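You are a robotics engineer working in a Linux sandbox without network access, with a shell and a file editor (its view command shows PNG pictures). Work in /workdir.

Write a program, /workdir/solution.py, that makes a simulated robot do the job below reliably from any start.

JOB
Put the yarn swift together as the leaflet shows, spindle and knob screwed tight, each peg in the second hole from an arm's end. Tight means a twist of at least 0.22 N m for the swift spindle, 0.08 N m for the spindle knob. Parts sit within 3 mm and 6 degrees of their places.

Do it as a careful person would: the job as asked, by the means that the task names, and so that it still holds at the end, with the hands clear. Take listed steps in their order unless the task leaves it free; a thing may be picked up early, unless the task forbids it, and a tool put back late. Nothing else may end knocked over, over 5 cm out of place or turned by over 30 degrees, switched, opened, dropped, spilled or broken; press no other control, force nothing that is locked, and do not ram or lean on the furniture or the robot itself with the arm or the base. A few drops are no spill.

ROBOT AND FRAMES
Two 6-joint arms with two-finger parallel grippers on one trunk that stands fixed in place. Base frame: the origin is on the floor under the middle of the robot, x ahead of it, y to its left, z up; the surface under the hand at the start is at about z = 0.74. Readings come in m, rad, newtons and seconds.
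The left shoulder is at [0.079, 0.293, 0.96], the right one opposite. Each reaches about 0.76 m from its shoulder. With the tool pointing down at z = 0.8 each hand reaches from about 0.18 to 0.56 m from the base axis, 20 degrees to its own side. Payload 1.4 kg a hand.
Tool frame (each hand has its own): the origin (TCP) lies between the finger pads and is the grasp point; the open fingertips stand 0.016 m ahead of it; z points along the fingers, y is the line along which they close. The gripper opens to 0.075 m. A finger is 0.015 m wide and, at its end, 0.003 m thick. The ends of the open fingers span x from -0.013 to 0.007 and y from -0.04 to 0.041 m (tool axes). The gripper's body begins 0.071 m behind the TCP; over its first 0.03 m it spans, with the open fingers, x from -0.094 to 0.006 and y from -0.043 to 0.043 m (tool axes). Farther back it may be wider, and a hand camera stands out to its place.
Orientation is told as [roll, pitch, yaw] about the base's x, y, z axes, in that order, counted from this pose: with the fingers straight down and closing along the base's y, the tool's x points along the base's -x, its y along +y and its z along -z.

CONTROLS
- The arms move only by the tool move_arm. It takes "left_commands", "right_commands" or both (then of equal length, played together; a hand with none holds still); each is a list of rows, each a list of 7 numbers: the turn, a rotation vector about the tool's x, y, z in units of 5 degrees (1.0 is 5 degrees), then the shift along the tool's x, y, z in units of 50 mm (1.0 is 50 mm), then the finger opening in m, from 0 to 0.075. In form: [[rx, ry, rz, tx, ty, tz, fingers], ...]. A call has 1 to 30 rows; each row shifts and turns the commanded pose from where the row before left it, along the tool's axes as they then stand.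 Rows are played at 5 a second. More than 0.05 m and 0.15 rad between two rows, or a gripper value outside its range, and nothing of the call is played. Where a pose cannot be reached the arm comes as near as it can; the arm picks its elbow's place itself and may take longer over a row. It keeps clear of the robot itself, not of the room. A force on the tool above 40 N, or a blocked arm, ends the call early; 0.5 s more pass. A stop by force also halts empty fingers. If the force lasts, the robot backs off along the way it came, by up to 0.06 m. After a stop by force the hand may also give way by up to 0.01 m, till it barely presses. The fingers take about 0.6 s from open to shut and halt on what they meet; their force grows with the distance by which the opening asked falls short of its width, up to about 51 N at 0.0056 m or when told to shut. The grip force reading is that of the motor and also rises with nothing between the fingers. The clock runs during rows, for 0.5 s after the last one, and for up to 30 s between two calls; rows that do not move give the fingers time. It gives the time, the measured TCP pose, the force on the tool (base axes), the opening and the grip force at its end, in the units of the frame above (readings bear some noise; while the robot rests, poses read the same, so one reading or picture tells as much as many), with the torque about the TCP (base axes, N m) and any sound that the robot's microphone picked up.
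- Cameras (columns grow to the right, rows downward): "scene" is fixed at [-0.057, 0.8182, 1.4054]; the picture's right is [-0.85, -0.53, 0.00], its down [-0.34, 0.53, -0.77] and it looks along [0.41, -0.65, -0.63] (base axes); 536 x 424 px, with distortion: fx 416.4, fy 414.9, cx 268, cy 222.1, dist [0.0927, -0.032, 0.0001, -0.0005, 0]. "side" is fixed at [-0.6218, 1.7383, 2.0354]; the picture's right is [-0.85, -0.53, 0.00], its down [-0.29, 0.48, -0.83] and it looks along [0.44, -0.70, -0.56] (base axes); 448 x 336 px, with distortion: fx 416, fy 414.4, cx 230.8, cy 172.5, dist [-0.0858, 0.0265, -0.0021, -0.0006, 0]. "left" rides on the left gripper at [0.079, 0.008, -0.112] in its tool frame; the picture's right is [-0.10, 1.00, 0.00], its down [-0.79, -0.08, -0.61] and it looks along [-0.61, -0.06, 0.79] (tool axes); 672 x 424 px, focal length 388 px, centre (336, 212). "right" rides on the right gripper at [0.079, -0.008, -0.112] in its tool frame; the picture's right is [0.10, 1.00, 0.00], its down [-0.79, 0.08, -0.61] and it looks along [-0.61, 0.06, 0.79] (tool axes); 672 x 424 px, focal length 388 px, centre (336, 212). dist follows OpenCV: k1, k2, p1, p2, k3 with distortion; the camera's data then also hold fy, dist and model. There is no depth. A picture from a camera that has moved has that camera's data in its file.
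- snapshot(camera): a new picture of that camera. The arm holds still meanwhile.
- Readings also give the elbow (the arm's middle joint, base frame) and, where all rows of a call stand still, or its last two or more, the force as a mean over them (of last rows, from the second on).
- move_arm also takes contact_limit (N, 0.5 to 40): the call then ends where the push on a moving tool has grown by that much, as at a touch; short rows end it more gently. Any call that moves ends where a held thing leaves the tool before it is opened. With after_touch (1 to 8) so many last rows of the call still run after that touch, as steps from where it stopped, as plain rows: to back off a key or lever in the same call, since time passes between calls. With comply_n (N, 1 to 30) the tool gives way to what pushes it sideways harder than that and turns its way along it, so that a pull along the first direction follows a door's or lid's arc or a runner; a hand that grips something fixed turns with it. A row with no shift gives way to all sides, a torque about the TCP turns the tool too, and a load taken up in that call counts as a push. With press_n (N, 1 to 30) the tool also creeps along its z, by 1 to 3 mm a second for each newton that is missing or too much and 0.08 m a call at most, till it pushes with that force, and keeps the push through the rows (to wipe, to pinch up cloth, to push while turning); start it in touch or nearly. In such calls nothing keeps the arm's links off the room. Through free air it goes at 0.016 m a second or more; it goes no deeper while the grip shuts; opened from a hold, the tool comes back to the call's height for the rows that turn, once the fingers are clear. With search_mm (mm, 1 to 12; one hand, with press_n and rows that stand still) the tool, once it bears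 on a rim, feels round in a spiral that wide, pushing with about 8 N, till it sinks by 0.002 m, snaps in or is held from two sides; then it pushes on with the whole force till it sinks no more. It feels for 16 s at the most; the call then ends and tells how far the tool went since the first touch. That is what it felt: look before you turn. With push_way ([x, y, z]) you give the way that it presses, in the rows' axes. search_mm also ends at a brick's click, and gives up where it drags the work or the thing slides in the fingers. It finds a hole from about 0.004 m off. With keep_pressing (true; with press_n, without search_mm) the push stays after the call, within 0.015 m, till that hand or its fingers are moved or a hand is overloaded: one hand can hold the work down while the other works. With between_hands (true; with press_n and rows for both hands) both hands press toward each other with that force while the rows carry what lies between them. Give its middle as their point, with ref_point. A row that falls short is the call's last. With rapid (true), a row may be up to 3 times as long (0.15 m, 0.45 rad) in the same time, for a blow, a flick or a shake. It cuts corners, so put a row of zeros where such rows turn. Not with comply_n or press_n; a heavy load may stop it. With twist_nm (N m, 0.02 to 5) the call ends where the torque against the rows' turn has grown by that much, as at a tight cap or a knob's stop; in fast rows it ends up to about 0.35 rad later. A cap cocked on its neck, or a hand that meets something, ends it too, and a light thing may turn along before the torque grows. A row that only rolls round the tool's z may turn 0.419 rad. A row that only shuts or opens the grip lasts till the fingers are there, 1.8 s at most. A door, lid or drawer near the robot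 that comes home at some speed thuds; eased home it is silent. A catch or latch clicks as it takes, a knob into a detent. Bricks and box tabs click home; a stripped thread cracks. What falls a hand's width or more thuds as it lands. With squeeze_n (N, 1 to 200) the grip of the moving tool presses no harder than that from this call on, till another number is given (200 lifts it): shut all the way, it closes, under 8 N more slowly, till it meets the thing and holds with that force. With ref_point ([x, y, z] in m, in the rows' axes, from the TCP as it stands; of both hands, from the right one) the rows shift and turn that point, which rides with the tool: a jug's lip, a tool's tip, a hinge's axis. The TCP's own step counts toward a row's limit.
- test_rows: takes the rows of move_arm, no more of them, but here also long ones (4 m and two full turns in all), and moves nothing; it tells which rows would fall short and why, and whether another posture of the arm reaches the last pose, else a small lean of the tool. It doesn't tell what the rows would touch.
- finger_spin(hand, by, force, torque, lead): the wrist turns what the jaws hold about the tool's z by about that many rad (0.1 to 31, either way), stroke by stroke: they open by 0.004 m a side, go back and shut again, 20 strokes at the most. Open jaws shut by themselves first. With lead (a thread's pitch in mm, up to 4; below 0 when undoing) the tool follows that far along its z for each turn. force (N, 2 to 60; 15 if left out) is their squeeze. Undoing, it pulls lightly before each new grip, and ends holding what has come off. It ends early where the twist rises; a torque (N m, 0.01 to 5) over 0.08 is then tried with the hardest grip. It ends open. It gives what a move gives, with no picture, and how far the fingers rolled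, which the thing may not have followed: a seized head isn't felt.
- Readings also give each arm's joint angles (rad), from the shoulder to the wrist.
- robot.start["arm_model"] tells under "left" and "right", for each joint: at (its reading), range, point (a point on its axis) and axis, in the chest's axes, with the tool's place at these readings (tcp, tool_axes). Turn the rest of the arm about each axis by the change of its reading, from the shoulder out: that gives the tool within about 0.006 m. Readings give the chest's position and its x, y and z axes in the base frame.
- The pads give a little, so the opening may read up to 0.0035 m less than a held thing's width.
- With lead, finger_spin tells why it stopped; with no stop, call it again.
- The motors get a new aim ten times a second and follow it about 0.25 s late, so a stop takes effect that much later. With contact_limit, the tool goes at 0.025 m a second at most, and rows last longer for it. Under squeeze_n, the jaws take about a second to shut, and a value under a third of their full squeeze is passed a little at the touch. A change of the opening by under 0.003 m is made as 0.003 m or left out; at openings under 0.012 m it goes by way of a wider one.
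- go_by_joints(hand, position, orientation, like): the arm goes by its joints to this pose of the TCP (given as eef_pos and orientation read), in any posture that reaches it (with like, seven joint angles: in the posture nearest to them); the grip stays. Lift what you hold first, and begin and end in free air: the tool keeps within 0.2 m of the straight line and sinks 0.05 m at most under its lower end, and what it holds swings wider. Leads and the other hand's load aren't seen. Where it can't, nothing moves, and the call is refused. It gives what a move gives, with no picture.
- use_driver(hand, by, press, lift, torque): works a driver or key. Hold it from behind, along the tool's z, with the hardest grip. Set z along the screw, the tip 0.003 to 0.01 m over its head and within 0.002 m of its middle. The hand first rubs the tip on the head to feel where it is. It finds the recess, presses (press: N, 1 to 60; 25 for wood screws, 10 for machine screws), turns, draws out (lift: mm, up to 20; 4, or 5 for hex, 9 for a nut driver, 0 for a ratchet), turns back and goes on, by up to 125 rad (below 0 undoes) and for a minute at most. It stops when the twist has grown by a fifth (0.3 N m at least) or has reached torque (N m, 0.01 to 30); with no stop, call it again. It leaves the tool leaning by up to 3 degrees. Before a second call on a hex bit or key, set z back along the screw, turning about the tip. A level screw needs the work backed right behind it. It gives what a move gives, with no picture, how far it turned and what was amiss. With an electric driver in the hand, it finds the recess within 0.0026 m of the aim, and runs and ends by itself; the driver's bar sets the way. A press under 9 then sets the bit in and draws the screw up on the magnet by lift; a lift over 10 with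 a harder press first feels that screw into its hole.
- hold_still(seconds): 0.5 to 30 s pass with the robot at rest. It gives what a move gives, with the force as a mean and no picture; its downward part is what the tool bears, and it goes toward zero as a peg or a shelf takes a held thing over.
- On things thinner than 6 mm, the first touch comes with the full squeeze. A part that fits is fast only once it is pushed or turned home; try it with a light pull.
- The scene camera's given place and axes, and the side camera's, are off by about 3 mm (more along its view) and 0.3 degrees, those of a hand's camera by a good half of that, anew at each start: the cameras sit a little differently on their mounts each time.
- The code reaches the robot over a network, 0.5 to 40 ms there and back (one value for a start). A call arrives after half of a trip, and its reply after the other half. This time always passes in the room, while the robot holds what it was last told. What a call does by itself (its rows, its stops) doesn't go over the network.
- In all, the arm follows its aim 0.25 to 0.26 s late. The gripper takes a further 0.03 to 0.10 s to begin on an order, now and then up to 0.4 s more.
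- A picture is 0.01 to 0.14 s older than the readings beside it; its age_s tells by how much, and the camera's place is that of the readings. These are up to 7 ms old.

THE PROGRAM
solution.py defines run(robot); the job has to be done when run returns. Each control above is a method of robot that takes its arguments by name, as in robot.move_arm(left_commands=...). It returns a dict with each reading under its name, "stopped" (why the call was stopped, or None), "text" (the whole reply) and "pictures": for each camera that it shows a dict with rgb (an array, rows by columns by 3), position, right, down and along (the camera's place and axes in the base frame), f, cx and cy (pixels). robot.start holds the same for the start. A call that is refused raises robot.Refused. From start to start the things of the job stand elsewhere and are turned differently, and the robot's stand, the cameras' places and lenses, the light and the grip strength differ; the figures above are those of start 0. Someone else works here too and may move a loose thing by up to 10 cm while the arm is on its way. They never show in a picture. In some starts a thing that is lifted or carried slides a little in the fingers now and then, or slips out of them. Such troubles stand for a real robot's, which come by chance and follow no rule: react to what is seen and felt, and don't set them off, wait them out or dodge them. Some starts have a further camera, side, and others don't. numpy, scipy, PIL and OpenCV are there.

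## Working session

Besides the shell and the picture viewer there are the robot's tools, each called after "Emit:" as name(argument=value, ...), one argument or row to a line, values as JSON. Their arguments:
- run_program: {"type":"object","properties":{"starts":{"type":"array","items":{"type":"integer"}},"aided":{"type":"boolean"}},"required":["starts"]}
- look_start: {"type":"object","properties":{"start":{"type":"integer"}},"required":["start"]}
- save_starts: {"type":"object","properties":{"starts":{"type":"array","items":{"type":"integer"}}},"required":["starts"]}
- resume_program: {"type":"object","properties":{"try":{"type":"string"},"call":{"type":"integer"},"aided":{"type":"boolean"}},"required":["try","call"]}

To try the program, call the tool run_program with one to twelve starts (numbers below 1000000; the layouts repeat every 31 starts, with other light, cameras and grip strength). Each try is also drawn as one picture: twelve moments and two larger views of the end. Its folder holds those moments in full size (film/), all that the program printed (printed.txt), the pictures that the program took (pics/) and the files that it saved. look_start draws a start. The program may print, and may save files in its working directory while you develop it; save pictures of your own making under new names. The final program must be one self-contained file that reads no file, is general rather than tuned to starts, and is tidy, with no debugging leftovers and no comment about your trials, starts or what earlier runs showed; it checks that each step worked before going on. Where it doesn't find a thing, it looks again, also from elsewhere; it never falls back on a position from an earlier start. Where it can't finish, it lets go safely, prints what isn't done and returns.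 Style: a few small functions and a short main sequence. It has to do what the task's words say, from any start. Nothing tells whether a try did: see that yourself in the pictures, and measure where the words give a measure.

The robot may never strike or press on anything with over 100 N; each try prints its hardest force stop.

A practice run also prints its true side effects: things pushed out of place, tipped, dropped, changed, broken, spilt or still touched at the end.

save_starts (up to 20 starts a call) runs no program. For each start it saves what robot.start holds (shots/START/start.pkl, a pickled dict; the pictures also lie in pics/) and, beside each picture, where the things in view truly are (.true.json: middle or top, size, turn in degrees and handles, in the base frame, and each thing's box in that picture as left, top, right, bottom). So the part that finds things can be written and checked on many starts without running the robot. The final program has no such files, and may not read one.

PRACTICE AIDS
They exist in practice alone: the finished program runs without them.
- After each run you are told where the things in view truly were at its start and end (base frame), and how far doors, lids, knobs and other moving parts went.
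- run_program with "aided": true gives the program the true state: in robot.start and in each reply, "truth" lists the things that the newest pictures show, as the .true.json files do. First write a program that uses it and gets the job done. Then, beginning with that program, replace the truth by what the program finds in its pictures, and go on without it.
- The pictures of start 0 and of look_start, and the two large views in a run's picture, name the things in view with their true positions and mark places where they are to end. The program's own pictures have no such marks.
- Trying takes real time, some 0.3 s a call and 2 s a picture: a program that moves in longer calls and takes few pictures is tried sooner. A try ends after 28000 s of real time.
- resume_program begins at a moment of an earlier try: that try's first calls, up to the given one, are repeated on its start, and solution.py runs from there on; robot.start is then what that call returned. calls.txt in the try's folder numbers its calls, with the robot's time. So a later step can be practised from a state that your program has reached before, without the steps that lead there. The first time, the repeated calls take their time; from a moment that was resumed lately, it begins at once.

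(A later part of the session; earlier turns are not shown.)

Emit:
run_program(
  starts=[1212,1213,1214,1215,1216,1217,1218,1219,1220,1221,1222,1223],
  aided=false,
)

```text
start 1212: the program ran to its end; ended at 693 s after 520 calls; force stops 0; side effects: none; picture: runs/056_start1212/film.png
truly, at the start (base frame, m): lower swift foot middle [0.455, 0.13, 0.752], turned 0.0 degrees; upper swift foot middle [0.491, 0.3, 0.752], turned -151.0 degrees; bearing ring middle [0.473, -0.021, 0.745], turned 69.0 degrees; swift arm middle [0.289, 0.375, 0.748], turned -85.0 degrees; swift arm middle [0.265, -0.064, 0.748], turned -91.0 degrees; yarn peg middle [0.439, -0.213, 0.805], turned -101.0 degrees; yarn peg middle [0.494, -0.224, 0.805], turned -101.0 degrees; yarn peg middle [0.428, -0.267, 0.805], turned -101.0 degrees; yarn peg middle [0.483, -0.278, 0.805], turned -101.0 degrees; swift spindle middle [0.611, 0.053, 0.757], turned 131.0 degrees; spindle knob middle [0.571, -0.054, 0.751], turned -144.0 degrees; red t-shirt middle [0.445, -0.72, 0.742], its own corners (two of the hem, then the upper outer ends) [[0.227, -0.587, 0.742], [0.254, -0.887, 0.743], [0.566, -0.94, 0.743], [0.525, -0.481, 0.743]], the middle of its top edge [0.624, -0.704, 0.742], 100% lying open; peg block middle [0.469, -0.203, 0.755], turned -101.0 degrees
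truly, at the end (base frame, m): lower swift foot middle [0.455, 0.194, 0.752], turned 29.0 degrees; upper swift foot middle [0.455, 0.194, 0.752], turned 120.0 degrees; bearing ring middle [0.455, 0.193, 0.801], turned 110.0 degrees; swift arm middle [0.455, 0.194, 0.814], turned -64.0 degrees; swift arm middle [0.455, 0.194, 0.814], turned -154.0 degrees; yarn peg middle [0.393, 0.319, 0.857], turned 160.0 degrees; yarn peg middle [0.517, 0.068, 0.857], turned -49.0 degrees; yarn peg middle [0.58, 0.256, 0.857], turned 55.0 degrees; yarn peg middle [0.33, 0.132, 0.857], turned -79.0 degrees; swift spindle middle [0.455, 0.194, 0.789], turned -114.0 degrees; spindle knob middle [0.455, 0.194, 0.835], turned -88.0 degrees; red t-shirt middle [0.445, -0.72, 0.742], its own corners (two of the hem, then the upper outer ends) [[0.227, -0.587, 0.742], [0.254, -0.887, 0.743], [0.566, -0.94, 0.743], [0.525, -0.481, 0.743]], the middle of its top edge [0.624, -0.704, 0.742], 100% lying open
The yarn swift is together.

start 1213: the program ran to its end; ended at 718 s after 537 calls; force stops 0; side effects: none; picture: runs/056_start1213/film.png
truly, at the start (base frame, m): lower swift foot middle [0.528, 0.172, 0.752], turned 28.0 degrees; upper swift foot middle [0.522, 0.358, 0.752], turned -4.0 degrees; bearing ring middle [0.658, -0.151, 0.745], turned -104.0 degrees; swift arm middle [0.284, 0.308, 0.748], turned -84.0 degrees; swift arm middle [0.32, -0.137, 0.748], turned -82.0 degrees; yarn peg middle [0.463, -0.199, 0.805], turned -87.0 degrees; yarn peg middle [0.519, -0.196, 0.805], turned -87.0 degrees; yarn peg middle [0.466, -0.253, 0.805], turned -87.0 degrees; yarn peg middle [0.522, -0.251, 0.805], turned -87.0 degrees; swift spindle middle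 [0.55, -0.071, 0.757], turned 166.0 degrees; spindle knob middle [0.499, 0.009, 0.751], turned 29.0 degrees; red t-shirt middle [0.445, -0.719, 0.742], its own corners (two of the hem, then the upper outer ends) [[0.228, -0.587, 0.742], [0.254, -0.887, 0.743], [0.566, -0.94, 0.743], [0.526, -0.481, 0.743]], the middle of its top edge [0.625, -0.704, 0.742], 100% lying open; peg block middle [0.491, -0.182, 0.755], turned -87.0 degrees
truly, at the end (base frame, m): lower swift foot middle [0.461, 0.168, 0.752], turned 47.0 degrees; upper swift foot middle [0.461, 0.168, 0.752], turned -43.0 degrees; bearing ring middle [0.461, 0.168, 0.801], turned -58.0 degrees; swift arm middle [0.461, 0.168, 0.814], turned -43.0 degrees; swift arm middle [0.461, 0.168, 0.814], turned -134.0 degrees; yarn peg middle [0.558, 0.269, 0.857], turned -165.0 degrees; yarn peg middle [0.359, 0.264, 0.857], turned 162.0 degrees; yarn peg middle [0.563, 0.072, 0.857], turned -159.0 degrees; yarn peg middle [0.363, 0.067, 0.857], turned -13.0 degrees; swift spindle middle [0.461, 0.168, 0.789], turned -145.0 degrees; spindle knob middle [0.461, 0.168, 0.835], turned 123.0 degrees; red t-shirt middle [0.445, -0.719, 0.742], its own corners (two of the hem, then the upper outer ends) [[0.228, -0.587, 0.742], [0.254, -0.887, 0.743], [0.566, -0.94, 0.743], [0.526, -0.481, 0.743]], the middle of its top edge [0.625, -0.704, 0.742], 100% lying open
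The yarn swift is together.

start 1214: the program ran to its end; ended at 639 s after 510 calls; force stops 0; side effects: none; picture: runs/056_start1214/film.png
truly, at the start (base frame, m): lower swift foot middle [0.519, 0.373, 0.752], turned -69.0 degrees; upper swift foot middle [0.396, 0.479, 0.752], turned -94.0 degrees; bearing ring middle [0.313, 0.179, 0.745], turned -167.0 degrees; swift arm middle [0.242, 0.496, 0.748], turned 71.0 degrees; swift arm middle [0.244, 0.031, 0.748], turned -94.0 degrees; yarn peg middle [0.392, -0.071, 0.805], turned -72.0 degrees; yarn peg middle [0.445, -0.054, 0.805], turned -72.0 degrees; yarn peg middle [0.409, -0.124, 0.805], turned -72.0 degrees; yarn peg middle [0.462, -0.107, 0.805], turned -72.0 degrees; swift spindle middle [0.45, 0.035, 0.795], turned -176.0 degrees; spindle knob middle [0.432, 0.096, 0.751], turned 49.0 degrees; red t-shirt middle [0.395, -0.569, 0.742], its own corners (two of the hem, then the upper outer ends) [[0.178, -0.437, 0.742], [0.204, -0.737, 0.743], [0.516, -0.79, 0.743], [0.476, -0.331, 0.743]], the middle of its top edge [0.574, -0.554, 0.742], 100% lying open; peg block middle [0.414, -0.049, 0.755], turned -72.0 degrees
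truly, at the end (base frame, m): lower swift foot middle [0.395, 0.264, 0.752], turned -18.0 degrees; upper swift foot middle [0.395, 0.264, 0.752], turned -107.0 degrees; bearing ring middle [0.395, 0.264, 0.801], turned 160.0 degrees; swift arm middle [0.395, 0.264, 0.814], turned 70.0 degrees; swift arm middle [0.395, 0.264, 0.814], turned -21.0 degrees; yarn peg middle [0.444, 0.395, 0.857], turned -21.0 degrees; yarn peg middle [0.346, 0.133, 0.857], turned -51.0 degrees; yarn peg middle [0.526, 0.213, 0.857], turned -77.0 degrees; yarn peg middle [0.264, 0.314, 0.857], turned -96.0 degrees; swift spindle middle [0.395, 0.264, 0.789], turned 128.0 degrees; spindle knob middle [0.395, 0.264, 0.835], turned -161.0 degrees; red t-shirt middle [0.395, -0.569, 0.742], its own corners (two of the hem, then the upper outer ends) [[0.178, -0.437, 0.742], [0.204, -0.737, 0.743], [0.516, -0.79, 0.743], [0.476, -0.331, 0.743]], the middle of its top edge [0.574, -0.554, 0.742], 100% lying open
The yarn swift is together.

start 1215: the program ran to its end; ended at 907 s after 654 calls; force stops 0; side effects: none; picture: runs/056_start1215/film.png
truly, at the start (base frame, m): lower swift foot middle [0.506, 0.175, 0.752], turned -1.0 degrees; upper swift foot middle [0.502, 0.45, 0.752], turned 135.0 degrees; bearing ring middle [0.238, 0.278, 0.745], turned -24.0 degrees; swift arm middle [0.327, 0.327, 0.748], turned -88.0 degrees; swift arm middle [0.269, -0.122, 0.748], turned -89.0 degrees; yarn peg middle [0.497, -0.222, 0.805], turned -63.0 degrees; yarn peg middle [0.547, -0.197, 0.805], turned -63.0 degrees; yarn peg middle [0.522, -0.271, 0.805], turned -63.0 degrees; yarn peg middle [0.572, -0.246, 0.805], turned -63.0 degrees; swift spindle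 middle [0.495, -0.076, 0.757], turned -12.0 degrees; spindle knob middle [0.544, -0.025, 0.751], turned 13.0 degrees; red t-shirt middle [0.445, -0.719, 0.742], its own corners (two of the hem, then the upper outer ends) [[0.228, -0.587, 0.742], [0.254, -0.887, 0.743], [0.566, -0.94, 0.743], [0.526, -0.481, 0.743]], the middle of its top edge [0.625, -0.704, 0.742], 100% lying open
truly, at the end (base frame, m): lower swift foot middle [0.398, 0.104, 0.752], turned -17.0 degrees; upper swift foot middle [0.398, 0.104, 0.752], turned 73.0 degrees; bearing ring middle [0.398, 0.104, 0.801], turned 32.0 degrees; swift arm middle [0.398, 0.105, 0.814], turned -109.0 degrees; swift arm middle [0.398, 0.105, 0.814], turned -18.0 degrees; yarn peg middle [0.352, -0.027, 0.857], turned -21.0 degrees; yarn peg middle [0.531, 0.061, 0.857], turned -6.0 degrees; yarn peg middle [0.266, 0.149, 0.857], turned 15.0 degrees; yarn peg middle [0.444, 0.237, 0.857], turned -64.0 degrees; swift spindle middle [0.398, 0.104, 0.789], turned -144.0 degrees; spindle knob middle [0.398, 0.104, 0.835], turned 55.0 degrees; red t-shirt middle [0.445, -0.719, 0.742], its own corners (two of the hem, then the upper outer ends) [[0.228, -0.587, 0.742], [0.254, -0.887, 0.743], [0.566, -0.94, 0.743], [0.526, -0.481, 0.743]], the middle of its top edge [0.625, -0.704, 0.742], 100% lying open
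the fingers have not closed on the spindle; trying again
the spindle is not where it was; trying again
the left arm was stopped: stopped in row 4 (left hand): the held thing left the tool; the commanded pose is now the measured one; trying again
The yarn swift is together.

start 1216: the program ran to its end; ended at 741 s after 535 calls; force stops 0; side effects: none; picture: runs/056_start1216/film.png
truly, at the start (base frame, m): lower swift foot middle [0.386, 0.078, 0.752], turned -5.0 degrees; upper swift foot middle [0.471, 0.327, 0.752], turned 145.0 degrees; bearing ring middle [0.353, -0.047, 0.745], turned -10.0 degrees; swift arm middle [0.239, 0.341, 0.748], turned -82.0 degrees; swift arm middle [0.252, -0.179, 0.748], turned -98.0 degrees; yarn peg middle [0.443, -0.252, 0.805], turned -65.0 degrees; yarn peg middle [0.494, -0.228, 0.805], turned -65.0 degrees; yarn peg middle [0.467, -0.302, 0.805], turned -65.0 degrees; yarn peg middle [0.517, -0.278, 0.805], turned -65.0 degrees; swift spindle middle [0.498, -0.083, 0.757], turned -15.0 degrees; spindle knob middle [0.565, -0.011, 0.751], turned -7.0 degrees; red t-shirt middle [0.395, -0.769, 0.742], its own corners (two of the hem, then the upper outer ends) [[0.178, -0.637, 0.742], [0.204, -0.937, 0.743], [0.516, -0.99, 0.743], [0.476, -0.531, 0.743]], the middle of its top edge [0.575, -0.754, 0.742], 100% lying open; peg block middle [0.462, -0.227, 0.755], turned -65.0 degrees
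truly, at the end (base frame, m): lower swift foot middle [0.403, 0.128, 0.752], turned 14.0 degrees; upper swift foot middle [0.404, 0.128, 0.752], turned 104.0 degrees; bearing ring middle [0.403, 0.128, 0.801], turned -11.0 degrees; swift arm middle [0.403, 0.128, 0.814], turned 105.0 degrees; swift arm middle [0.403, 0.128, 0.814], turned 14.0 degrees; yarn peg middle [0.439, -0.007, 0.857], turned -30.0 degrees; yarn peg middle [0.539, 0.163, 0.857], turned -75.0 degrees; yarn peg middle [0.268, 0.094, 0.857], turned 46.0 degrees; yarn peg middle [0.368, 0.264, 0.857], turned -25.0 degrees; swift spindle middle [0.403, 0.128, 0.789], turned 53.0 degrees; spindle knob middle [0.403, 0.128, 0.835], turned 39.0 degrees; red t-shirt middle [0.395, -0.769, 0.742], its own corners (two of the hem, then the upper outer ends) [[0.178, -0.637, 0.742], [0.204, -0.937, 0.743], [0.516, -0.99, 0.743], [0.476, -0.531, 0.743]], the middle of its top edge [0.575, -0.754, 0.742], 100% lying open
The yarn swift is together.

start 1217: the program ran to its end; ended at 700 s after 526 calls; force stops 0; side effects: none; picture: runs/056_start1217/film.png
truly, at the start (base frame, m): lower swift foot middle [0.512, 0.233, 0.752], turned -94.0 degrees; upper swift foot middle [0.335, 0.402, 0.752], turned -83.0 degrees; bearing ring middle [0.348, 0.219, 0.745], turned 173.0 degrees; swift arm middle [0.203, 0.201, 0.748], turned 88.0 degrees; swift arm middle [0.307, -0.054, 0.748], turned -102.0 degrees; yarn peg middle [0.47, -0.195, 0.805], turned -87.0 degrees; yarn peg middle [0.525, -0.192, 0.805], turned -87.0 degrees; yarn peg middle [0.472, -0.25, 0.805], turned -87.0 degrees; yarn peg middle [0.528, -0.247, 0.805], turned -87.0 degrees; swift spindle middle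 [0.522, -0.122, 0.795], turned -87.0 degrees; spindle knob middle [0.445, -0.035, 0.751], turned -26.0 degrees; red t-shirt middle [0.395, -0.719, 0.742], its own corners (two of the hem, then the upper outer ends) [[0.178, -0.587, 0.742], [0.204, -0.887, 0.743], [0.516, -0.94, 0.743], [0.476, -0.481, 0.743]], the middle of its top edge [0.575, -0.704, 0.742], 100% lying open; leaflet middle [0.712, 0.104, 0.873], turned -87.0 degrees; peg block middle [0.497, -0.179, 0.755], turned -87.0 degrees
truly, at the end (base frame, m): lower swift foot middle [0.384, 0.093, 0.752], turned -124.0 degrees; upper swift foot middle [0.384, 0.093, 0.752], turned -34.0 degrees; bearing ring middle [0.384, 0.093, 0.801], turned 47.0 degrees; swift arm middle [0.384, 0.093, 0.814], turned -36.0 degrees; swift arm middle [0.384, 0.093, 0.814], turned 54.0 degrees; yarn peg middle [0.271, 0.175, 0.857], turned 27.0 degrees; yarn peg middle [0.466, 0.207, 0.857], turned -115.0 degrees; yarn peg middle [0.303, -0.021, 0.857], turned -171.0 degrees; yarn peg middle [0.498, 0.011, 0.857], turned -83.0 degrees; swift spindle middle [0.384, 0.093, 0.789], turned -69.0 degrees; spindle knob middle [0.384, 0.093, 0.835], turned 160.0 degrees; red t-shirt middle [0.395, -0.719, 0.742], its own corners (two of the hem, then the upper outer ends) [[0.178, -0.587, 0.742], [0.204, -0.887, 0.743], [0.516, -0.94, 0.743], [0.476, -0.481, 0.743]], the middle of its top edge [0.575, -0.704, 0.742], 100% lying open
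The yarn swift is together.

start 1218: the program ran to its end; ended at 1239 s after 884 calls; force stops 0; side effects: none; picture: runs/056_start1218/film.png
truly, at the start (base frame, m): lower swift foot middle [0.393, 0.269, 0.752], turned 0.0 degrees; upper swift foot middle [0.446, 0.546, 0.752], turned -105.0 degrees; bearing ring middle [0.34, -0.11, 0.745], turned -61.0 degrees; swift arm middle [0.259, 0.524, 0.748], turned 70.0 degrees; swift arm middle [0.261, 0.011, 0.748], turned -87.0 degrees; yarn peg middle [0.464, -0.044, 0.805], turned -80.0 degrees; yarn peg middle [0.519, -0.034, 0.805], turned -80.0 degrees; yarn peg middle [0.473, -0.098, 0.805], turned -80.0 degrees; yarn peg middle [0.529, -0.088, 0.805], turned -80.0 degrees; swift spindle middle [0.471, 0.131, 0.757], turned 28.0 degrees; spindle knob middle [0.507, 0.21, 0.751], turned 6.0 degrees; red t-shirt middle [0.395, -0.569, 0.742], its own corners (two of the hem, then the upper outer ends) [[0.178, -0.437, 0.742], [0.204, -0.737, 0.743], [0.516, -0.79, 0.743], [0.476, -0.331, 0.743]], the middle of its top edge [0.574, -0.554, 0.742], 100% lying open; peg block middle [0.489, -0.024, 0.755], turned -80.0 degrees; leaflet middle [0.7, 0.315, 0.873], turned -94.0 degrees
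truly, at the end (base frame, m): lower swift foot middle [0.4, 0.293, 0.752], turned 0.0 degrees; upper swift foot middle [0.4, 0.293, 0.752], turned -89.0 degrees; bearing ring middle [0.4, 0.293, 0.801], turned 36.0 degrees; swift arm middle [0.4, 0.293, 0.814], turned -9.0 degrees; swift arm middle [0.4, 0.293, 0.814], turned -98.0 degrees; yarn peg middle [0.261, 0.316, 0.857], turned -131.0 degrees; yarn peg middle [0.538, 0.271, 0.857], turned -173.0 degrees; yarn peg middle [0.379, 0.154, 0.857], turned -112.0 degrees; yarn peg middle [0.331, -0.118, 0.789], turned -91.0 degrees; swift spindle middle [0.4, 0.293, 0.789], turned -89.0 degrees; spindle knob middle [0.4, 0.293, 0.835], turned 171.0 degrees; red t-shirt middle [0.395, -0.569, 0.742], its own corners (two of the hem, then the upper outer ends) [[0.178, -0.437, 0.742], [0.204, -0.737, 0.743], [0.516, -0.79, 0.743], [0.476, -0.331, 0.743]], the middle of its top edge [0.574, -0.554, 0.742], 100% lying open
the spindle is not where it was; trying again
the ring is not where it was; trying again
the peg does not go in; trying again
the peg does not go in; trying again
the peg does not go in; trying again
the peg can't be brought to its place; trying again
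the peg can't be brought to its place; trying again
the peg can't be brought to its place; trying again
the peg can't be brought to its place; trying again
the peg can't be brought to its place; trying again
the peg can't be brought to its place; trying again
Not done: setting peg 4, squaring the arms up

start 1219: the program ran to its end; ended at 731 s after 536 calls; force stops 0; side effects: none; picture: runs/056_start1219/film.png
truly, at the start (base frame, m): lower swift foot middle [0.406, 0.128, 0.752], turned -2.0 degrees; upper swift foot middle [0.485, 0.336, 0.752], turned -148.0 degrees; bearing ring middle [0.22, 0.023, 0.745], turned -139.0 degrees; swift arm middle [0.261, 0.4, 0.748], turned 82.0 degrees; swift arm middle [0.334, -0.166, 0.748], turned -100.0 degrees; yarn peg middle [0.446, -0.192, 0.805], turned -82.0 degrees; yarn peg middle [0.501, -0.184, 0.805], turned -82.0 degrees; yarn peg middle [0.454, -0.246, 0.805], turned -82.0 degrees; yarn peg middle [0.509, -0.238, 0.805], turned -82.0 degrees; swift spindle middle [0.551, 0.017, 0.757], turned 57.0 degrees; spindle knob middle [0.47, -0.008, 0.751], turned -151.0 degrees; red t-shirt middle [0.395, -0.72, 0.742], its own corners (two of the hem, then the upper outer ends) [[0.177, -0.587, 0.742], [0.204, -0.887, 0.743], [0.516, -0.94, 0.743], [0.475, -0.481, 0.743]], the middle of its top edge [0.574, -0.704, 0.742], 100% lying open; peg block middle [0.472, -0.173, 0.755], turned -82.0 degrees
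truly, at the end (base frame, m): lower swift foot middle [0.407, 0.174, 0.752], turned 43.0 degrees; upper swift foot middle [0.407, 0.173, 0.752], turned 134.0 degrees; bearing ring middle [0.407, 0.173, 0.801], turned -97.0 degrees; swift arm middle [0.407, 0.174, 0.814], turned 135.0 degrees; swift arm middle [0.407, 0.174, 0.814], turned -136.0 degrees; yarn peg middle [0.507, 0.272, 0.857], turned -167.0 degrees; yarn peg middle [0.309, 0.274, 0.857], turned 176.0 degrees; yarn peg middle [0.505, 0.074, 0.857], turned 108.0 degrees; yarn peg middle [0.307, 0.076, 0.857], turned -31.0 degrees; swift spindle middle [0.407, 0.174, 0.789], turned 85.0 degrees; spindle knob middle [0.407, 0.174, 0.835], turned -30.0 degrees; red t-shirt middle [0.395, -0.72, 0.742], its own corners (two of the hem, then the upper outer ends) [[0.177, -0.587, 0.742], [0.204, -0.887, 0.743], [0.516, -0.94, 0.743], [0.475, -0.481, 0.743]], the middle of its top edge [0.574, -0.704, 0.742], 100% lying open
the left arm was stopped: stopped in row 4 (left hand): the held thing left the tool; the commanded pose is now the measured one; trying again
The yarn swift is together.

start 1220: the program ran to its end; ended at 760 s after 558 calls; force stops 0; side effects: none; picture: runs/056_start1220/film.png
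truly, at the start (base frame, m): lower swift foot middle [0.405, 0.13, 0.752], turned 0.0 degrees; upper swift foot middle [0.421, 0.408, 0.752], turned -93.0 degrees; bearing ring middle [0.43, -0.289, 0.745], turned 88.0 degrees; swift arm middle [0.285, 0.368, 0.748], turned -89.0 degrees; swift arm middle [0.266, -0.156, 0.748], turned -101.0 degrees; yarn peg middle [0.473, -0.145, 0.805], turned -103.0 degrees; yarn peg middle [0.528, -0.157, 0.805], turned -103.0 degrees; yarn peg middle [0.462, -0.198, 0.805], turned -103.0 degrees; yarn peg middle [0.516, -0.21, 0.805], turned -103.0 degrees; swift spindle middle [0.596, -0.059, 0.757], turned -51.0 degrees; spindle knob middle [0.502, 0.045, 0.751], turned -106.0 degrees; peg block middle [0.504, -0.136, 0.755], turned -103.0 degrees; leaflet middle [0.734, 0.13, 0.873], turned -90.0 degrees
truly, at the end (base frame, m): lower swift foot middle [0.393, 0.123, 0.752], turned 0.0 degrees; upper swift foot middle [0.393, 0.123, 0.752], turned 91.0 degrees; bearing ring middle [0.393, 0.123, 0.801], turned 112.0 degrees; swift arm middle [0.393, 0.123, 0.814], turned 91.0 degrees; swift arm middle [0.393, 0.123, 0.814], turned 1.0 degrees; yarn peg middle [0.253, 0.121, 0.857], turned 0.0 degrees; yarn peg middle [0.39, 0.263, 0.857], turned -101.0 degrees; yarn peg middle [0.395, -0.017, 0.857], turned -148.0 degrees; yarn peg middle [0.533, 0.126, 0.857], turned -130.0 degrees; swift spindle middle [0.393, 0.123, 0.789], turned 144.0 degrees; spindle knob middle [0.393, 0.123, 0.835], turned -46.0 degrees; red t-shirt middle [0.395, -0.72, 0.742], its own corners (two of the hem, then the upper outer ends) [[0.177, -0.587, 0.742], [0.204, -0.887, 0.743], [0.516, -0.94, 0.743], [0.475, -0.481, 0.743]], the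 middle of its top edge [0.574, -0.704, 0.742], 100% lying open
the left arm was stopped: stopped in row 5 (left hand): the held thing left the tool; the commanded pose is now the measured one; trying again
The yarn swift is together.

start 1221: the program ran to its end; ended at 834 s after 584 calls; force stops 0; side effects: none; picture: runs/056_start1221/film.png
truly, at the start (base frame, m): lower swift foot middle [0.405, 0.13, 0.752], turned 0.0 degrees; upper swift foot middle [0.4, 0.428, 0.752], turned -93.0 degrees; bearing ring middle [0.464, 0.215, 0.745], turned -78.0 degrees; swift arm middle [0.234, 0.397, 0.748], turned -82.0 degrees; swift arm middle [0.312, -0.153, 0.748], turned -101.0 degrees; yarn peg middle [0.465, -0.157, 0.805], turned -90.0 degrees; yarn peg middle [0.521, -0.157, 0.805], turned -90.0 degrees; yarn peg middle [0.465, -0.212, 0.805], turned -90.0 degrees; yarn peg middle [0.521, -0.212, 0.805], turned -90.0 degrees; swift spindle middle [0.54, 0.077, 0.757], turned -95.0 degrees; spindle knob middle [0.475, -0.01, 0.751], turned -78.0 degrees; red t-shirt middle [0.395, -0.719, 0.742], its own corners (two of the hem, then the upper outer ends) [[0.178, -0.587, 0.742], [0.204, -0.887, 0.743], [0.516, -0.94, 0.743], [0.476, -0.481, 0.743]], the middle of its top edge [0.575, -0.704, 0.742], 100% lying open; peg block middle [0.492, -0.142, 0.755], turned -90.0 degrees; leaflet middle [0.698, 0.097, 0.873], turned -95.0 degrees
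truly, at the end (base frame, m): lower swift foot middle [0.398, 0.169, 0.752], turned 29.0 degrees; upper swift foot middle [0.398, 0.169, 0.752], turned 120.0 degrees; bearing ring middle [0.397, 0.169, 0.801], turned 144.0 degrees; swift arm middle [0.397, 0.169, 0.814], turned -62.0 degrees; swift arm middle [0.398, 0.169, 0.814], turned 28.0 degrees; yarn peg middle [0.521, 0.235, 0.857], turned -107.0 degrees; yarn peg middle [0.331, 0.292, 0.857], turned -108.0 degrees; yarn peg middle [0.274, 0.103, 0.857], turned -4.0 degrees; yarn peg middle [0.464, 0.045, 0.857], turned -95.0 degrees; swift spindle middle [0.398, 0.169, 0.789], turned 52.0 degrees; spindle knob middle [0.398, 0.169, 0.835], turned 85.0 degrees; red t-shirt middle [0.395, -0.719, 0.742], its own corners (two of the hem, then the upper outer ends) [[0.178, -0.587, 0.742], [0.204, -0.887, 0.743], [0.516, -0.94, 0.743], [0.476, -0.481, 0.743]], the middle of its top edge [0.575, -0.704, 0.742], 100% lying open
the spindle has slipped; trying again
the spindle has slipped; trying again
The yarn swift is together.

start 1222: the program ran to its end; ended at 808 s after 637 calls; force stops 0; side effects: none; picture: runs/056_start1222/film.png
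truly, at the start (base frame, m): lower swift foot middle [0.429, 0.232, 0.752], turned -4.0 degrees; upper swift foot middle [0.429, 0.414, 0.752], turned 57.0 degrees; bearing ring middle [0.269, -0.146, 0.745], turned 158.0 degrees; swift arm middle [0.229, 0.467, 0.748], turned -97.0 degrees; swift arm middle [0.354, -0.017, 0.748], turned -96.0 degrees; yarn peg middle [0.491, -0.099, 0.805], turned -86.0 degrees; yarn peg middle [0.547, -0.095, 0.805], turned -86.0 degrees; yarn peg middle [0.495, -0.154, 0.805], turned -86.0 degrees; yarn peg middle [0.551, -0.15, 0.805], turned -86.0 degrees; swift spindle middle [0.556, 0.116, 0.757], turned -120.0 degrees; spindle knob middle [0.44, 0.094, 0.751], turned 44.0 degrees; peg block middle [0.518, -0.082, 0.755], turned -86.0 degrees
truly, at the end (base frame, m): lower swift foot middle [0.408, 0.248, 0.752], turned 44.0 degrees; upper swift foot middle [0.408, 0.248, 0.752], turned -45.0 degrees; bearing ring middle [0.409, 0.248, 0.801], turned -69.0 degrees; swift arm middle [0.408, 0.247, 0.814], turned 138.0 degrees; swift arm middle [0.408, 0.247, 0.814], turned 47.0 degrees; yarn peg middle [0.512, 0.153, 0.857], turned -102.0 degrees; yarn peg middle [0.504, 0.349, 0.857], turned -14.0 degrees; yarn peg middle [0.313, 0.145, 0.857], turned -89.0 degrees; yarn peg middle [0.305, 0.341, 0.857], turned 36.0 degrees; swift spindle middle [0.408, 0.248, 0.789], turned 84.0 degrees; spindle knob middle [0.408, 0.248, 0.835], turned -152.0 degrees; red t-shirt middle [0.395, -0.619, 0.742], its own corners (two of the hem, then the upper outer ends) [[0.178, -0.487, 0.742], [0.204, -0.787, 0.743], [0.516, -0.84, 0.743], [0.476, -0.381, 0.743]], the middle of its top edge [0.574, -0.604, 0.742], 100% lying open
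the peg does not go in; trying again
The yarn swift is together.

start 1223: the program ran to its end; ended at 902 s after 606 calls; force stops 0; side effects: none; picture: runs/056_start1223/film.png
truly, at the start (base frame, m): lower swift foot middle [0.489, 0.229, 0.752], turned 96.0 degrees; upper swift foot middle [0.369, 0.254, 0.752], turned -90.0 degrees; bearing ring middle [0.573, -0.101, 0.745], turned -175.0 degrees; swift arm middle [0.304, 0.247, 0.748], turned -92.0 degrees; swift arm middle [0.216, -0.074, 0.748], turned -90.0 degrees; yarn peg middle [0.383, -0.19, 0.805], turned -114.0 degrees; yarn peg middle [0.434, -0.213, 0.805], turned -114.0 degrees; yarn peg middle [0.36, -0.24, 0.805], turned -114.0 degrees; yarn peg middle [0.411, -0.263, 0.805], turned -114.0 degrees; swift spindle middle [0.525, -0.122, 0.757], turned -61.0 degrees; spindle knob middle [0.449, -0.012, 0.751], turned 46.0 degrees; peg block middle [0.414, -0.188, 0.755], turned -114.0 degrees; red t-shirt middle [0.395, -0.769, 0.742], its own corners (two of the hem, then the upper outer ends) [[0.178, -0.637, 0.742], [0.204, -0.937, 0.743], [0.516, -0.99, 0.743], [0.476, -0.531, 0.743]], the middle of its top edge [0.575, -0.754, 0.742], 100% lying open
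truly, at the end (base frame, m): lower swift foot middle [0.395, 0.146, 0.752], turned -140.0 degrees; upper swift foot middle [0.395, 0.146, 0.752], turned -49.0 degrees; bearing ring middle [0.395, 0.146, 0.801], turned -124.0 degrees; swift arm middle [0.395, 0.146, 0.814], turned -52.0 degrees; swift arm middle [0.395, 0.145, 0.814], turned -142.0 degrees; yarn peg middle [0.505, 0.231, 0.857], turned -113.0 degrees; yarn peg middle [0.284, 0.059, 0.857], turned -83.0 degrees; yarn peg middle [0.308, 0.256, 0.857], turned -129.0 degrees; yarn peg middle [0.481, 0.035, 0.857], turned -146.0 degrees; swift spindle middle [0.395, 0.146, 0.789], turned 64.0 degrees; spindle knob middle [0.395, 0.146, 0.835], turned -126.0 degrees; red t-shirt middle [0.395, -0.769, 0.742], its own corners (two of the hem, then the upper outer ends) [[0.178, -0.637, 0.742], [0.204, -0.937, 0.743], [0.516, -0.99, 0.743], [0.476, -0.531, 0.743]], the middle of its top edge [0.575, -0.754, 0.742], 100% lying open
the right arm was stopped: stopped in row 4 (right hand): the held thing left the tool; the commanded pose is now the measured one; trying again
The yarn swift is together.
```

```bash
cd /workdir; cat runs/056_start1218/printed.txt | head -40; ls runs/056_start1218; ls runs/056_start1218/pics | wc -l; wc -l runs/056_start1218/calls.txt
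```

```text
the spindle is not where it was; trying again
the ring is not where it was; trying again
the peg does not go in; trying again
the peg does not go in; trying again
the peg does not go in; trying again
the peg can't be brought to its place; trying again
the peg can't be brought to its place; trying again
the peg can't be brought to its place; trying again
the peg can't be brought to its place; trying again
the peg can't be brought to its place; trying again
the peg can't be brought to its place; trying again
Not done: setting peg 4, squaring the arms up
calls.txt
film
film.png
pics
printed.txt
solution.py
590
884 runs/056_start1218/calls.txt
```

View /workdir/runs/056_start1218/film.png

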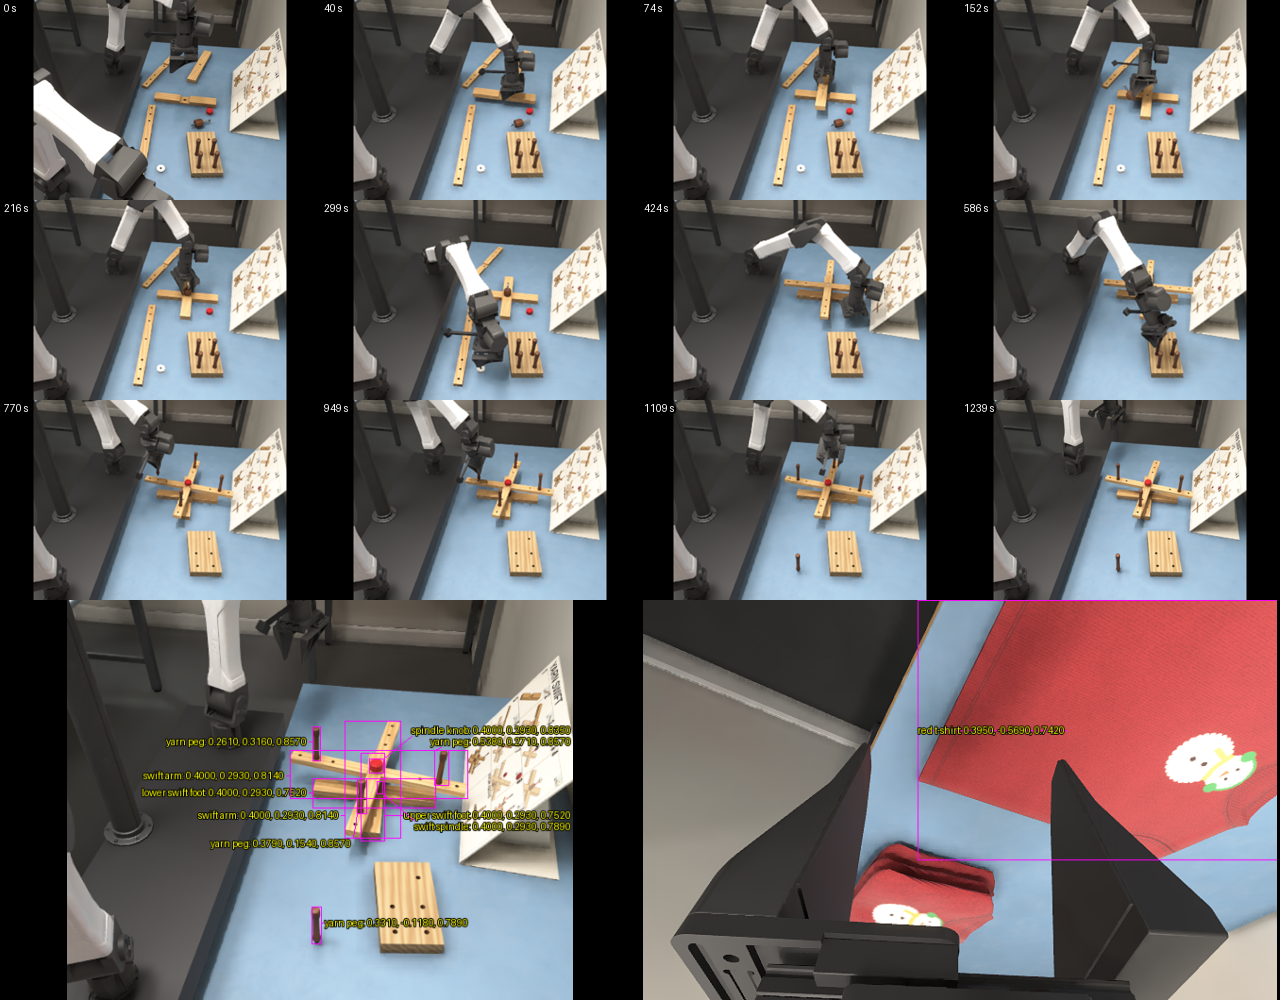

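View /workdir/runs/056_start1223/film.png

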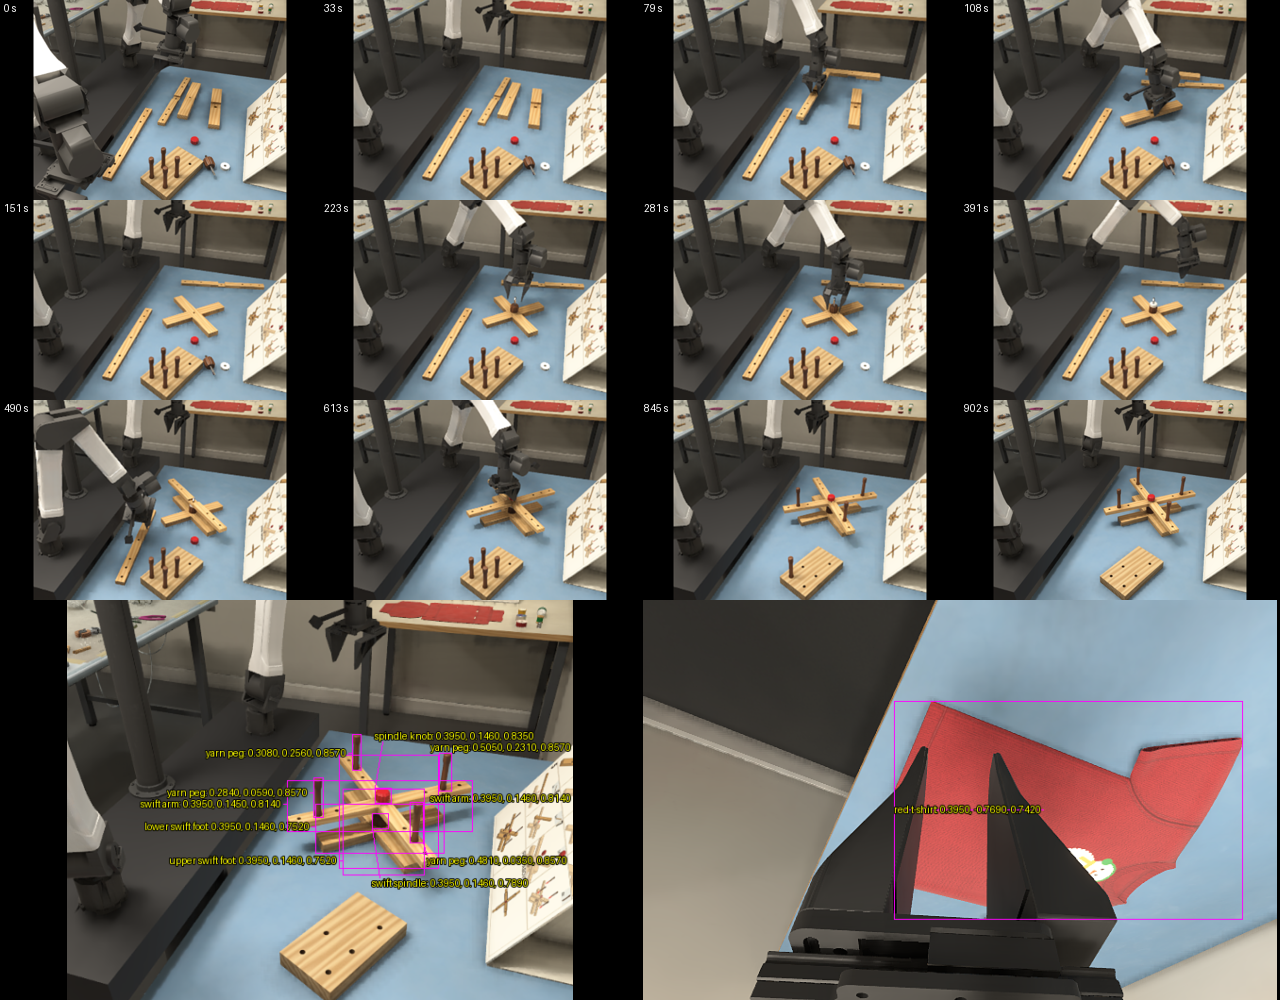

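```bash
cd /workdir; awk 'NR>=520 && NR<=640' runs/056_start1218/calls.txt | cut -c1-170
```

```text
520 669.2 s move_arm
521 669.2 s snapshot
522 670.4 s move_arm
523 670.4 s snapshot
524 673.0 s move_arm
525 673.0 s snapshot
526 674.3 s move_arm
527 674.3 s snapshot
528 677.0 s move_arm
529 677.0 s snapshot
530 678.3 s move_arm
531 678.3 s snapshot
532 680.9 s move_arm
533 680.9 s snapshot
534 682.9 s move_arm
535 682.9 s snapshot
536 684.5 s move_arm
537 685.9 s move_arm
538 685.9 s snapshot
539 690.4 s move_arm
540 690.4 s snapshot
541 691.4 s move_arm
542 692.4 s move_arm
543 692.4 s snapshot
544 693.2 s move_arm
545 694.4 s move_arm
546 695.8 s move_arm
547 695.8 s snapshot
548 702.8 s move_arm
549 702.8 s snapshot
550 707.1 s move_arm
551 707.1 s snapshot
552 710.2 s move_arm
553 710.2 s snapshot
554 712.1 s move_arm
555 712.1 s snapshot
556 716.8 s move_arm
557 716.8 s snapshot
558 718.6 s move_arm
559 718.7 s snapshot
560 721.8 s move_arm
561 721.9 s snapshot
562 726.5 s move_arm
563 726.5 s snapshot
564 729.7 s move_arm
565 729.7 s snapshot
566 732.0 s move_arm
567 732.0 s snapshot
568 735.0 s move_arm
569 735.1 s snapshot
570 736.9 s move_arm
571 736.9 s snapshot
572 739.8 s move_arm
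573 739.8 s snapshot
574 741.8 s move_arm
575 741.8 s snapshot
576 744.8 s move_arm
577 744.8 s snapshot
578 747.0 s move_arm
579 747.0 s snapshot
580 750.1 s move_arm
581 750.1 s snapshot
582 754.7 s move_arm
583 754.7 s snapshot
584 757.8 s move_arm
585 757.8 s snapshot
586 759.9 s move_arm
587 759.9 s snapshot
588 763.1 s move_arm
589 763.1 s snapshot
590 764.8 s move_arm
591 764.8 s snapshot
592 767.7 s move_arm
593 767.7 s snapshot
594 769.8 s move_arm
595 769.8 s snapshot
596 772.7 s move_arm
597 772.7 s snapshot
598 774.6 s move_arm
599 774.6 s snapshot
600 777.7 s move_arm
601 777.7 s snapshot
602 781.8 s move_arm
603 781.9 s snapshot
604 784.8 s move_arm
605 784.8 s snapshot
606 790.1 s move_arm
607 790.1 s snapshot
608 792.9 s move_arm
609 792.9 s snapshot
610 794.7 s move_arm
611 794.7 s snapshot
612 796.6 s move_arm
613 803.6 s move_arm
614 803.7 s snapshot
615 805.2 s move_arm
616 805.2 s snapshot
617 808.5 s move_arm
618 808.5 s snapshot
619 810.4 s move_arm
620 810.4 s snapshot
621 813.4 s move_arm
622 813.4 s snapshot
623 815.5 s move_arm
624 815.5 s snapshot
625 818.7 s move_arm
626 818.7 s snapshot
627 820.3 s move_arm
628 820.3 s snapshot
629 823.2 s move_arm
630 823.2 s snapshot
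631 824.9 s move_arm
632 824.9 s snapshot
633 827.8 s move_arm
634 827.8 s snapshot
635 829.5 s move_arm
636 829.5 s snapshot
637 832.4 s move_arm
638 832.4 s snapshot
639 834.2 s move_arm
640 834.2 s snapshot
```

```bash
cd /workdir; grep -n "peg" solution.py | sed -n 1,120p
```

```text
1:"""Assembles the yarn swift: feet, spindle, ring, arms, knob and pegs, in the leaflet's order.
625:def tenon_shown(view, peg):
626:    """How much of a peg's tenon shows beyond its foot, in mm; and how much would in free air."""
627:    foot = apply(peg.T, -0.035 * Z)
629:    across, cos = unit(np.cross(sight, peg.T[:3, 2])), abs(sight @ peg.T[:3, 2])
846:         "peg": Kind(PEG, BROWN, (0.09, 0.012), [on_side(0.0078 + top) for top in (0, 0.03, 0.082)])}
847:TURNS_TO_TRY = {"peg": (0, np.pi), "block": (0, np.pi), "lower foot": (0, np.pi / 2)}
952:        self.parts = {name: self.belief.enter(Thing(name, kind.shape), SLIDE) for name, kind in KINDS.items() if name != "peg"}
953:        self.pegs = [self.belief.enter(Thing("peg", PEG, hole, self.parts["block"]), 3 * RATTLE) for hole in PEG_HOLES]
965:        return [thing for thing in [*self.parts.values(), *self.pegs] if thing.chain[-1] not in self.lost]
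1026:        """The block looks the same both ways round: turn it if more of its pegs are then where they should be."""
1030:            fits = [view.fit(peg, self.around(peg), 2 * self.belief.doubt(peg, view.camera) + LEEWAY) for peg in self.pegs]
1061:            if not again and all(peg.carrier is block for peg in self.pegs) and False in map(seen.get, self.pegs):
1074:        if thing.name in ("peg", "spindle") and thing.p[2] and not lies(thing):
1082:                if thing.name != "peg" or relief.bears(place @ rest, thing.shape.skin):
1093:        """Search the whole picture for a lost thing. The pegs tell which way round their block is."""
1096:        riders = [other for other in [*self.parts.values(), *self.pegs] if thing in other.chain[1:]]
1113:                    pegs = [apply(found.T @ peg.local, Z * z) for peg in riders for z in (-0.02, 0, 0.02)]
1114:                    score += sample(colours[..., BROWN], view.project(np.array(pegs))).mean()
1241:         "peg": Grip(0.0156, 0.002, 0.026, 0.3, 0.55, necks=((0.003, 0.012),))}
1263:    if thing.name == "peg":
1278:        pinch[2] = max(pinch[2], (T[2, 3] - 0.0078 if thing.name == "peg" and lies(thing) else TABLE) + 0.002 + below)
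1315:    if goal[2, 3] > TABLE + 0.05 and thing.name == "peg":
1537:    if seen.get(thing) is False and (thing.name == "peg" or not vouched(seen, thing)):
1538:        bench.missed = thing if thing.name == "peg" else thing.chain[-1]
1641:            "upper arm": FEET + [(0.05, 0.225)], "knob": [(0.24, 0.055), (0.055, 0.24), (0.1, 0.1)], "peg": [(0.25, 0.25)]}
1821:        stays = thing.name in ("peg", "spindle") and not lies(thing)
1886:    return thing.carrier is joint.base and np.hypot(x, y) < 0.01 and z < joint.rest + (0.006 if thing.name == "peg" else 0.003)
2004:    """The arms tip under a peg, and that is not always seen. So what tells that the peg goes in is that its tenon vanishes."""
2007:        """While the peg is down it may be stuck in its hole, so then it is no trouble if the arms are missed."""
2016:        """The share of the tenon that is in sight. Where the peg's foot hides it anyway, this goes by the peg's place."""
2038:        offsets = (self.spots - [GRIPS[fit.thing.name].aim, 0]) / [1.7 + 3 * max(fit.pitch, 0) * (fit.thing.name != "peg"), 1.3]
2107:    """Put the held peg into its hole. After a miss the arms swing back level and may have spun, so they are looked at anew."""
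2125:    raise Trouble("the peg does not go in")
2248:# ---------------------------------------------------------------- the arms and their pegs
2287:    """The holes that have no peg yet. A peg that was lost and is found standing in one of them counts."""
2288:    for thing in [bench.parts["lower arm"], *bench.pegs]:
2290:    for peg, hole in itertools.product(bench.pegs, holes):
2291:        if peg.carrier is None and not lies(peg) and norm(peg.p - (hole.base.T @ hole.seat)[:3, 3]) < 0.012:
2292:            bench.belief.put(peg, hole.seat, 4 * RATTLE, hole.base)
2293:    return [hole for hole in holes if not any(sits(peg, hole) for peg in bench.pegs)]
2296:def set_peg(bench, holes, number):
2297:    """Put the next peg in. If the free holes are hard to reach, first turn the arms."""
2301:    loose = [peg for peg in bench.pegs if not any(sits(peg, hole) for hole in holes)]
2302:    on_arms = [peg for peg in loose if lies(peg) and peg.p[2] > lower.p[2]]
2303:    pegs = [hand.held for hand in bench.hands if hand.held] or on_arms or loose
2305:    options = {peg: pickups(bench.hands, peg, obstacles(bench, peg)) for peg in pegs}
2308:        for peg in pegs if not plans or min(plans)[0] > extra + 2 else ():
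2309:            relief = obstacles(bench, peg)
2311:                if peg.carrier in bench.hands:
2312:                    total = delivery(peg.carrier, peg, inv(peg.local), hole.base.T @ hole.seat, 0.03, relief).min()
2314:                    total = plan_move(options[peg], peg, hole.base.T @ hole.seat, 0.03, relief)[0]
2315:                plans.append((min(total, 99) + extra, len(plans), angle, peg, hole))
2317:    _, _, angle, peg, hole = min(plans)
2319:    mount(bench, peg, hole, stick_in)
2327:        for peg in bench.pegs:
2328:            if seen.get(peg) is False:
2329:                verify(bench, peg)
2332:            set_peg(bench, holes, len(holes))
2393:            *[(f"setting peg {number}", set_peg, holes, number) for number in range(1, 5)],
```

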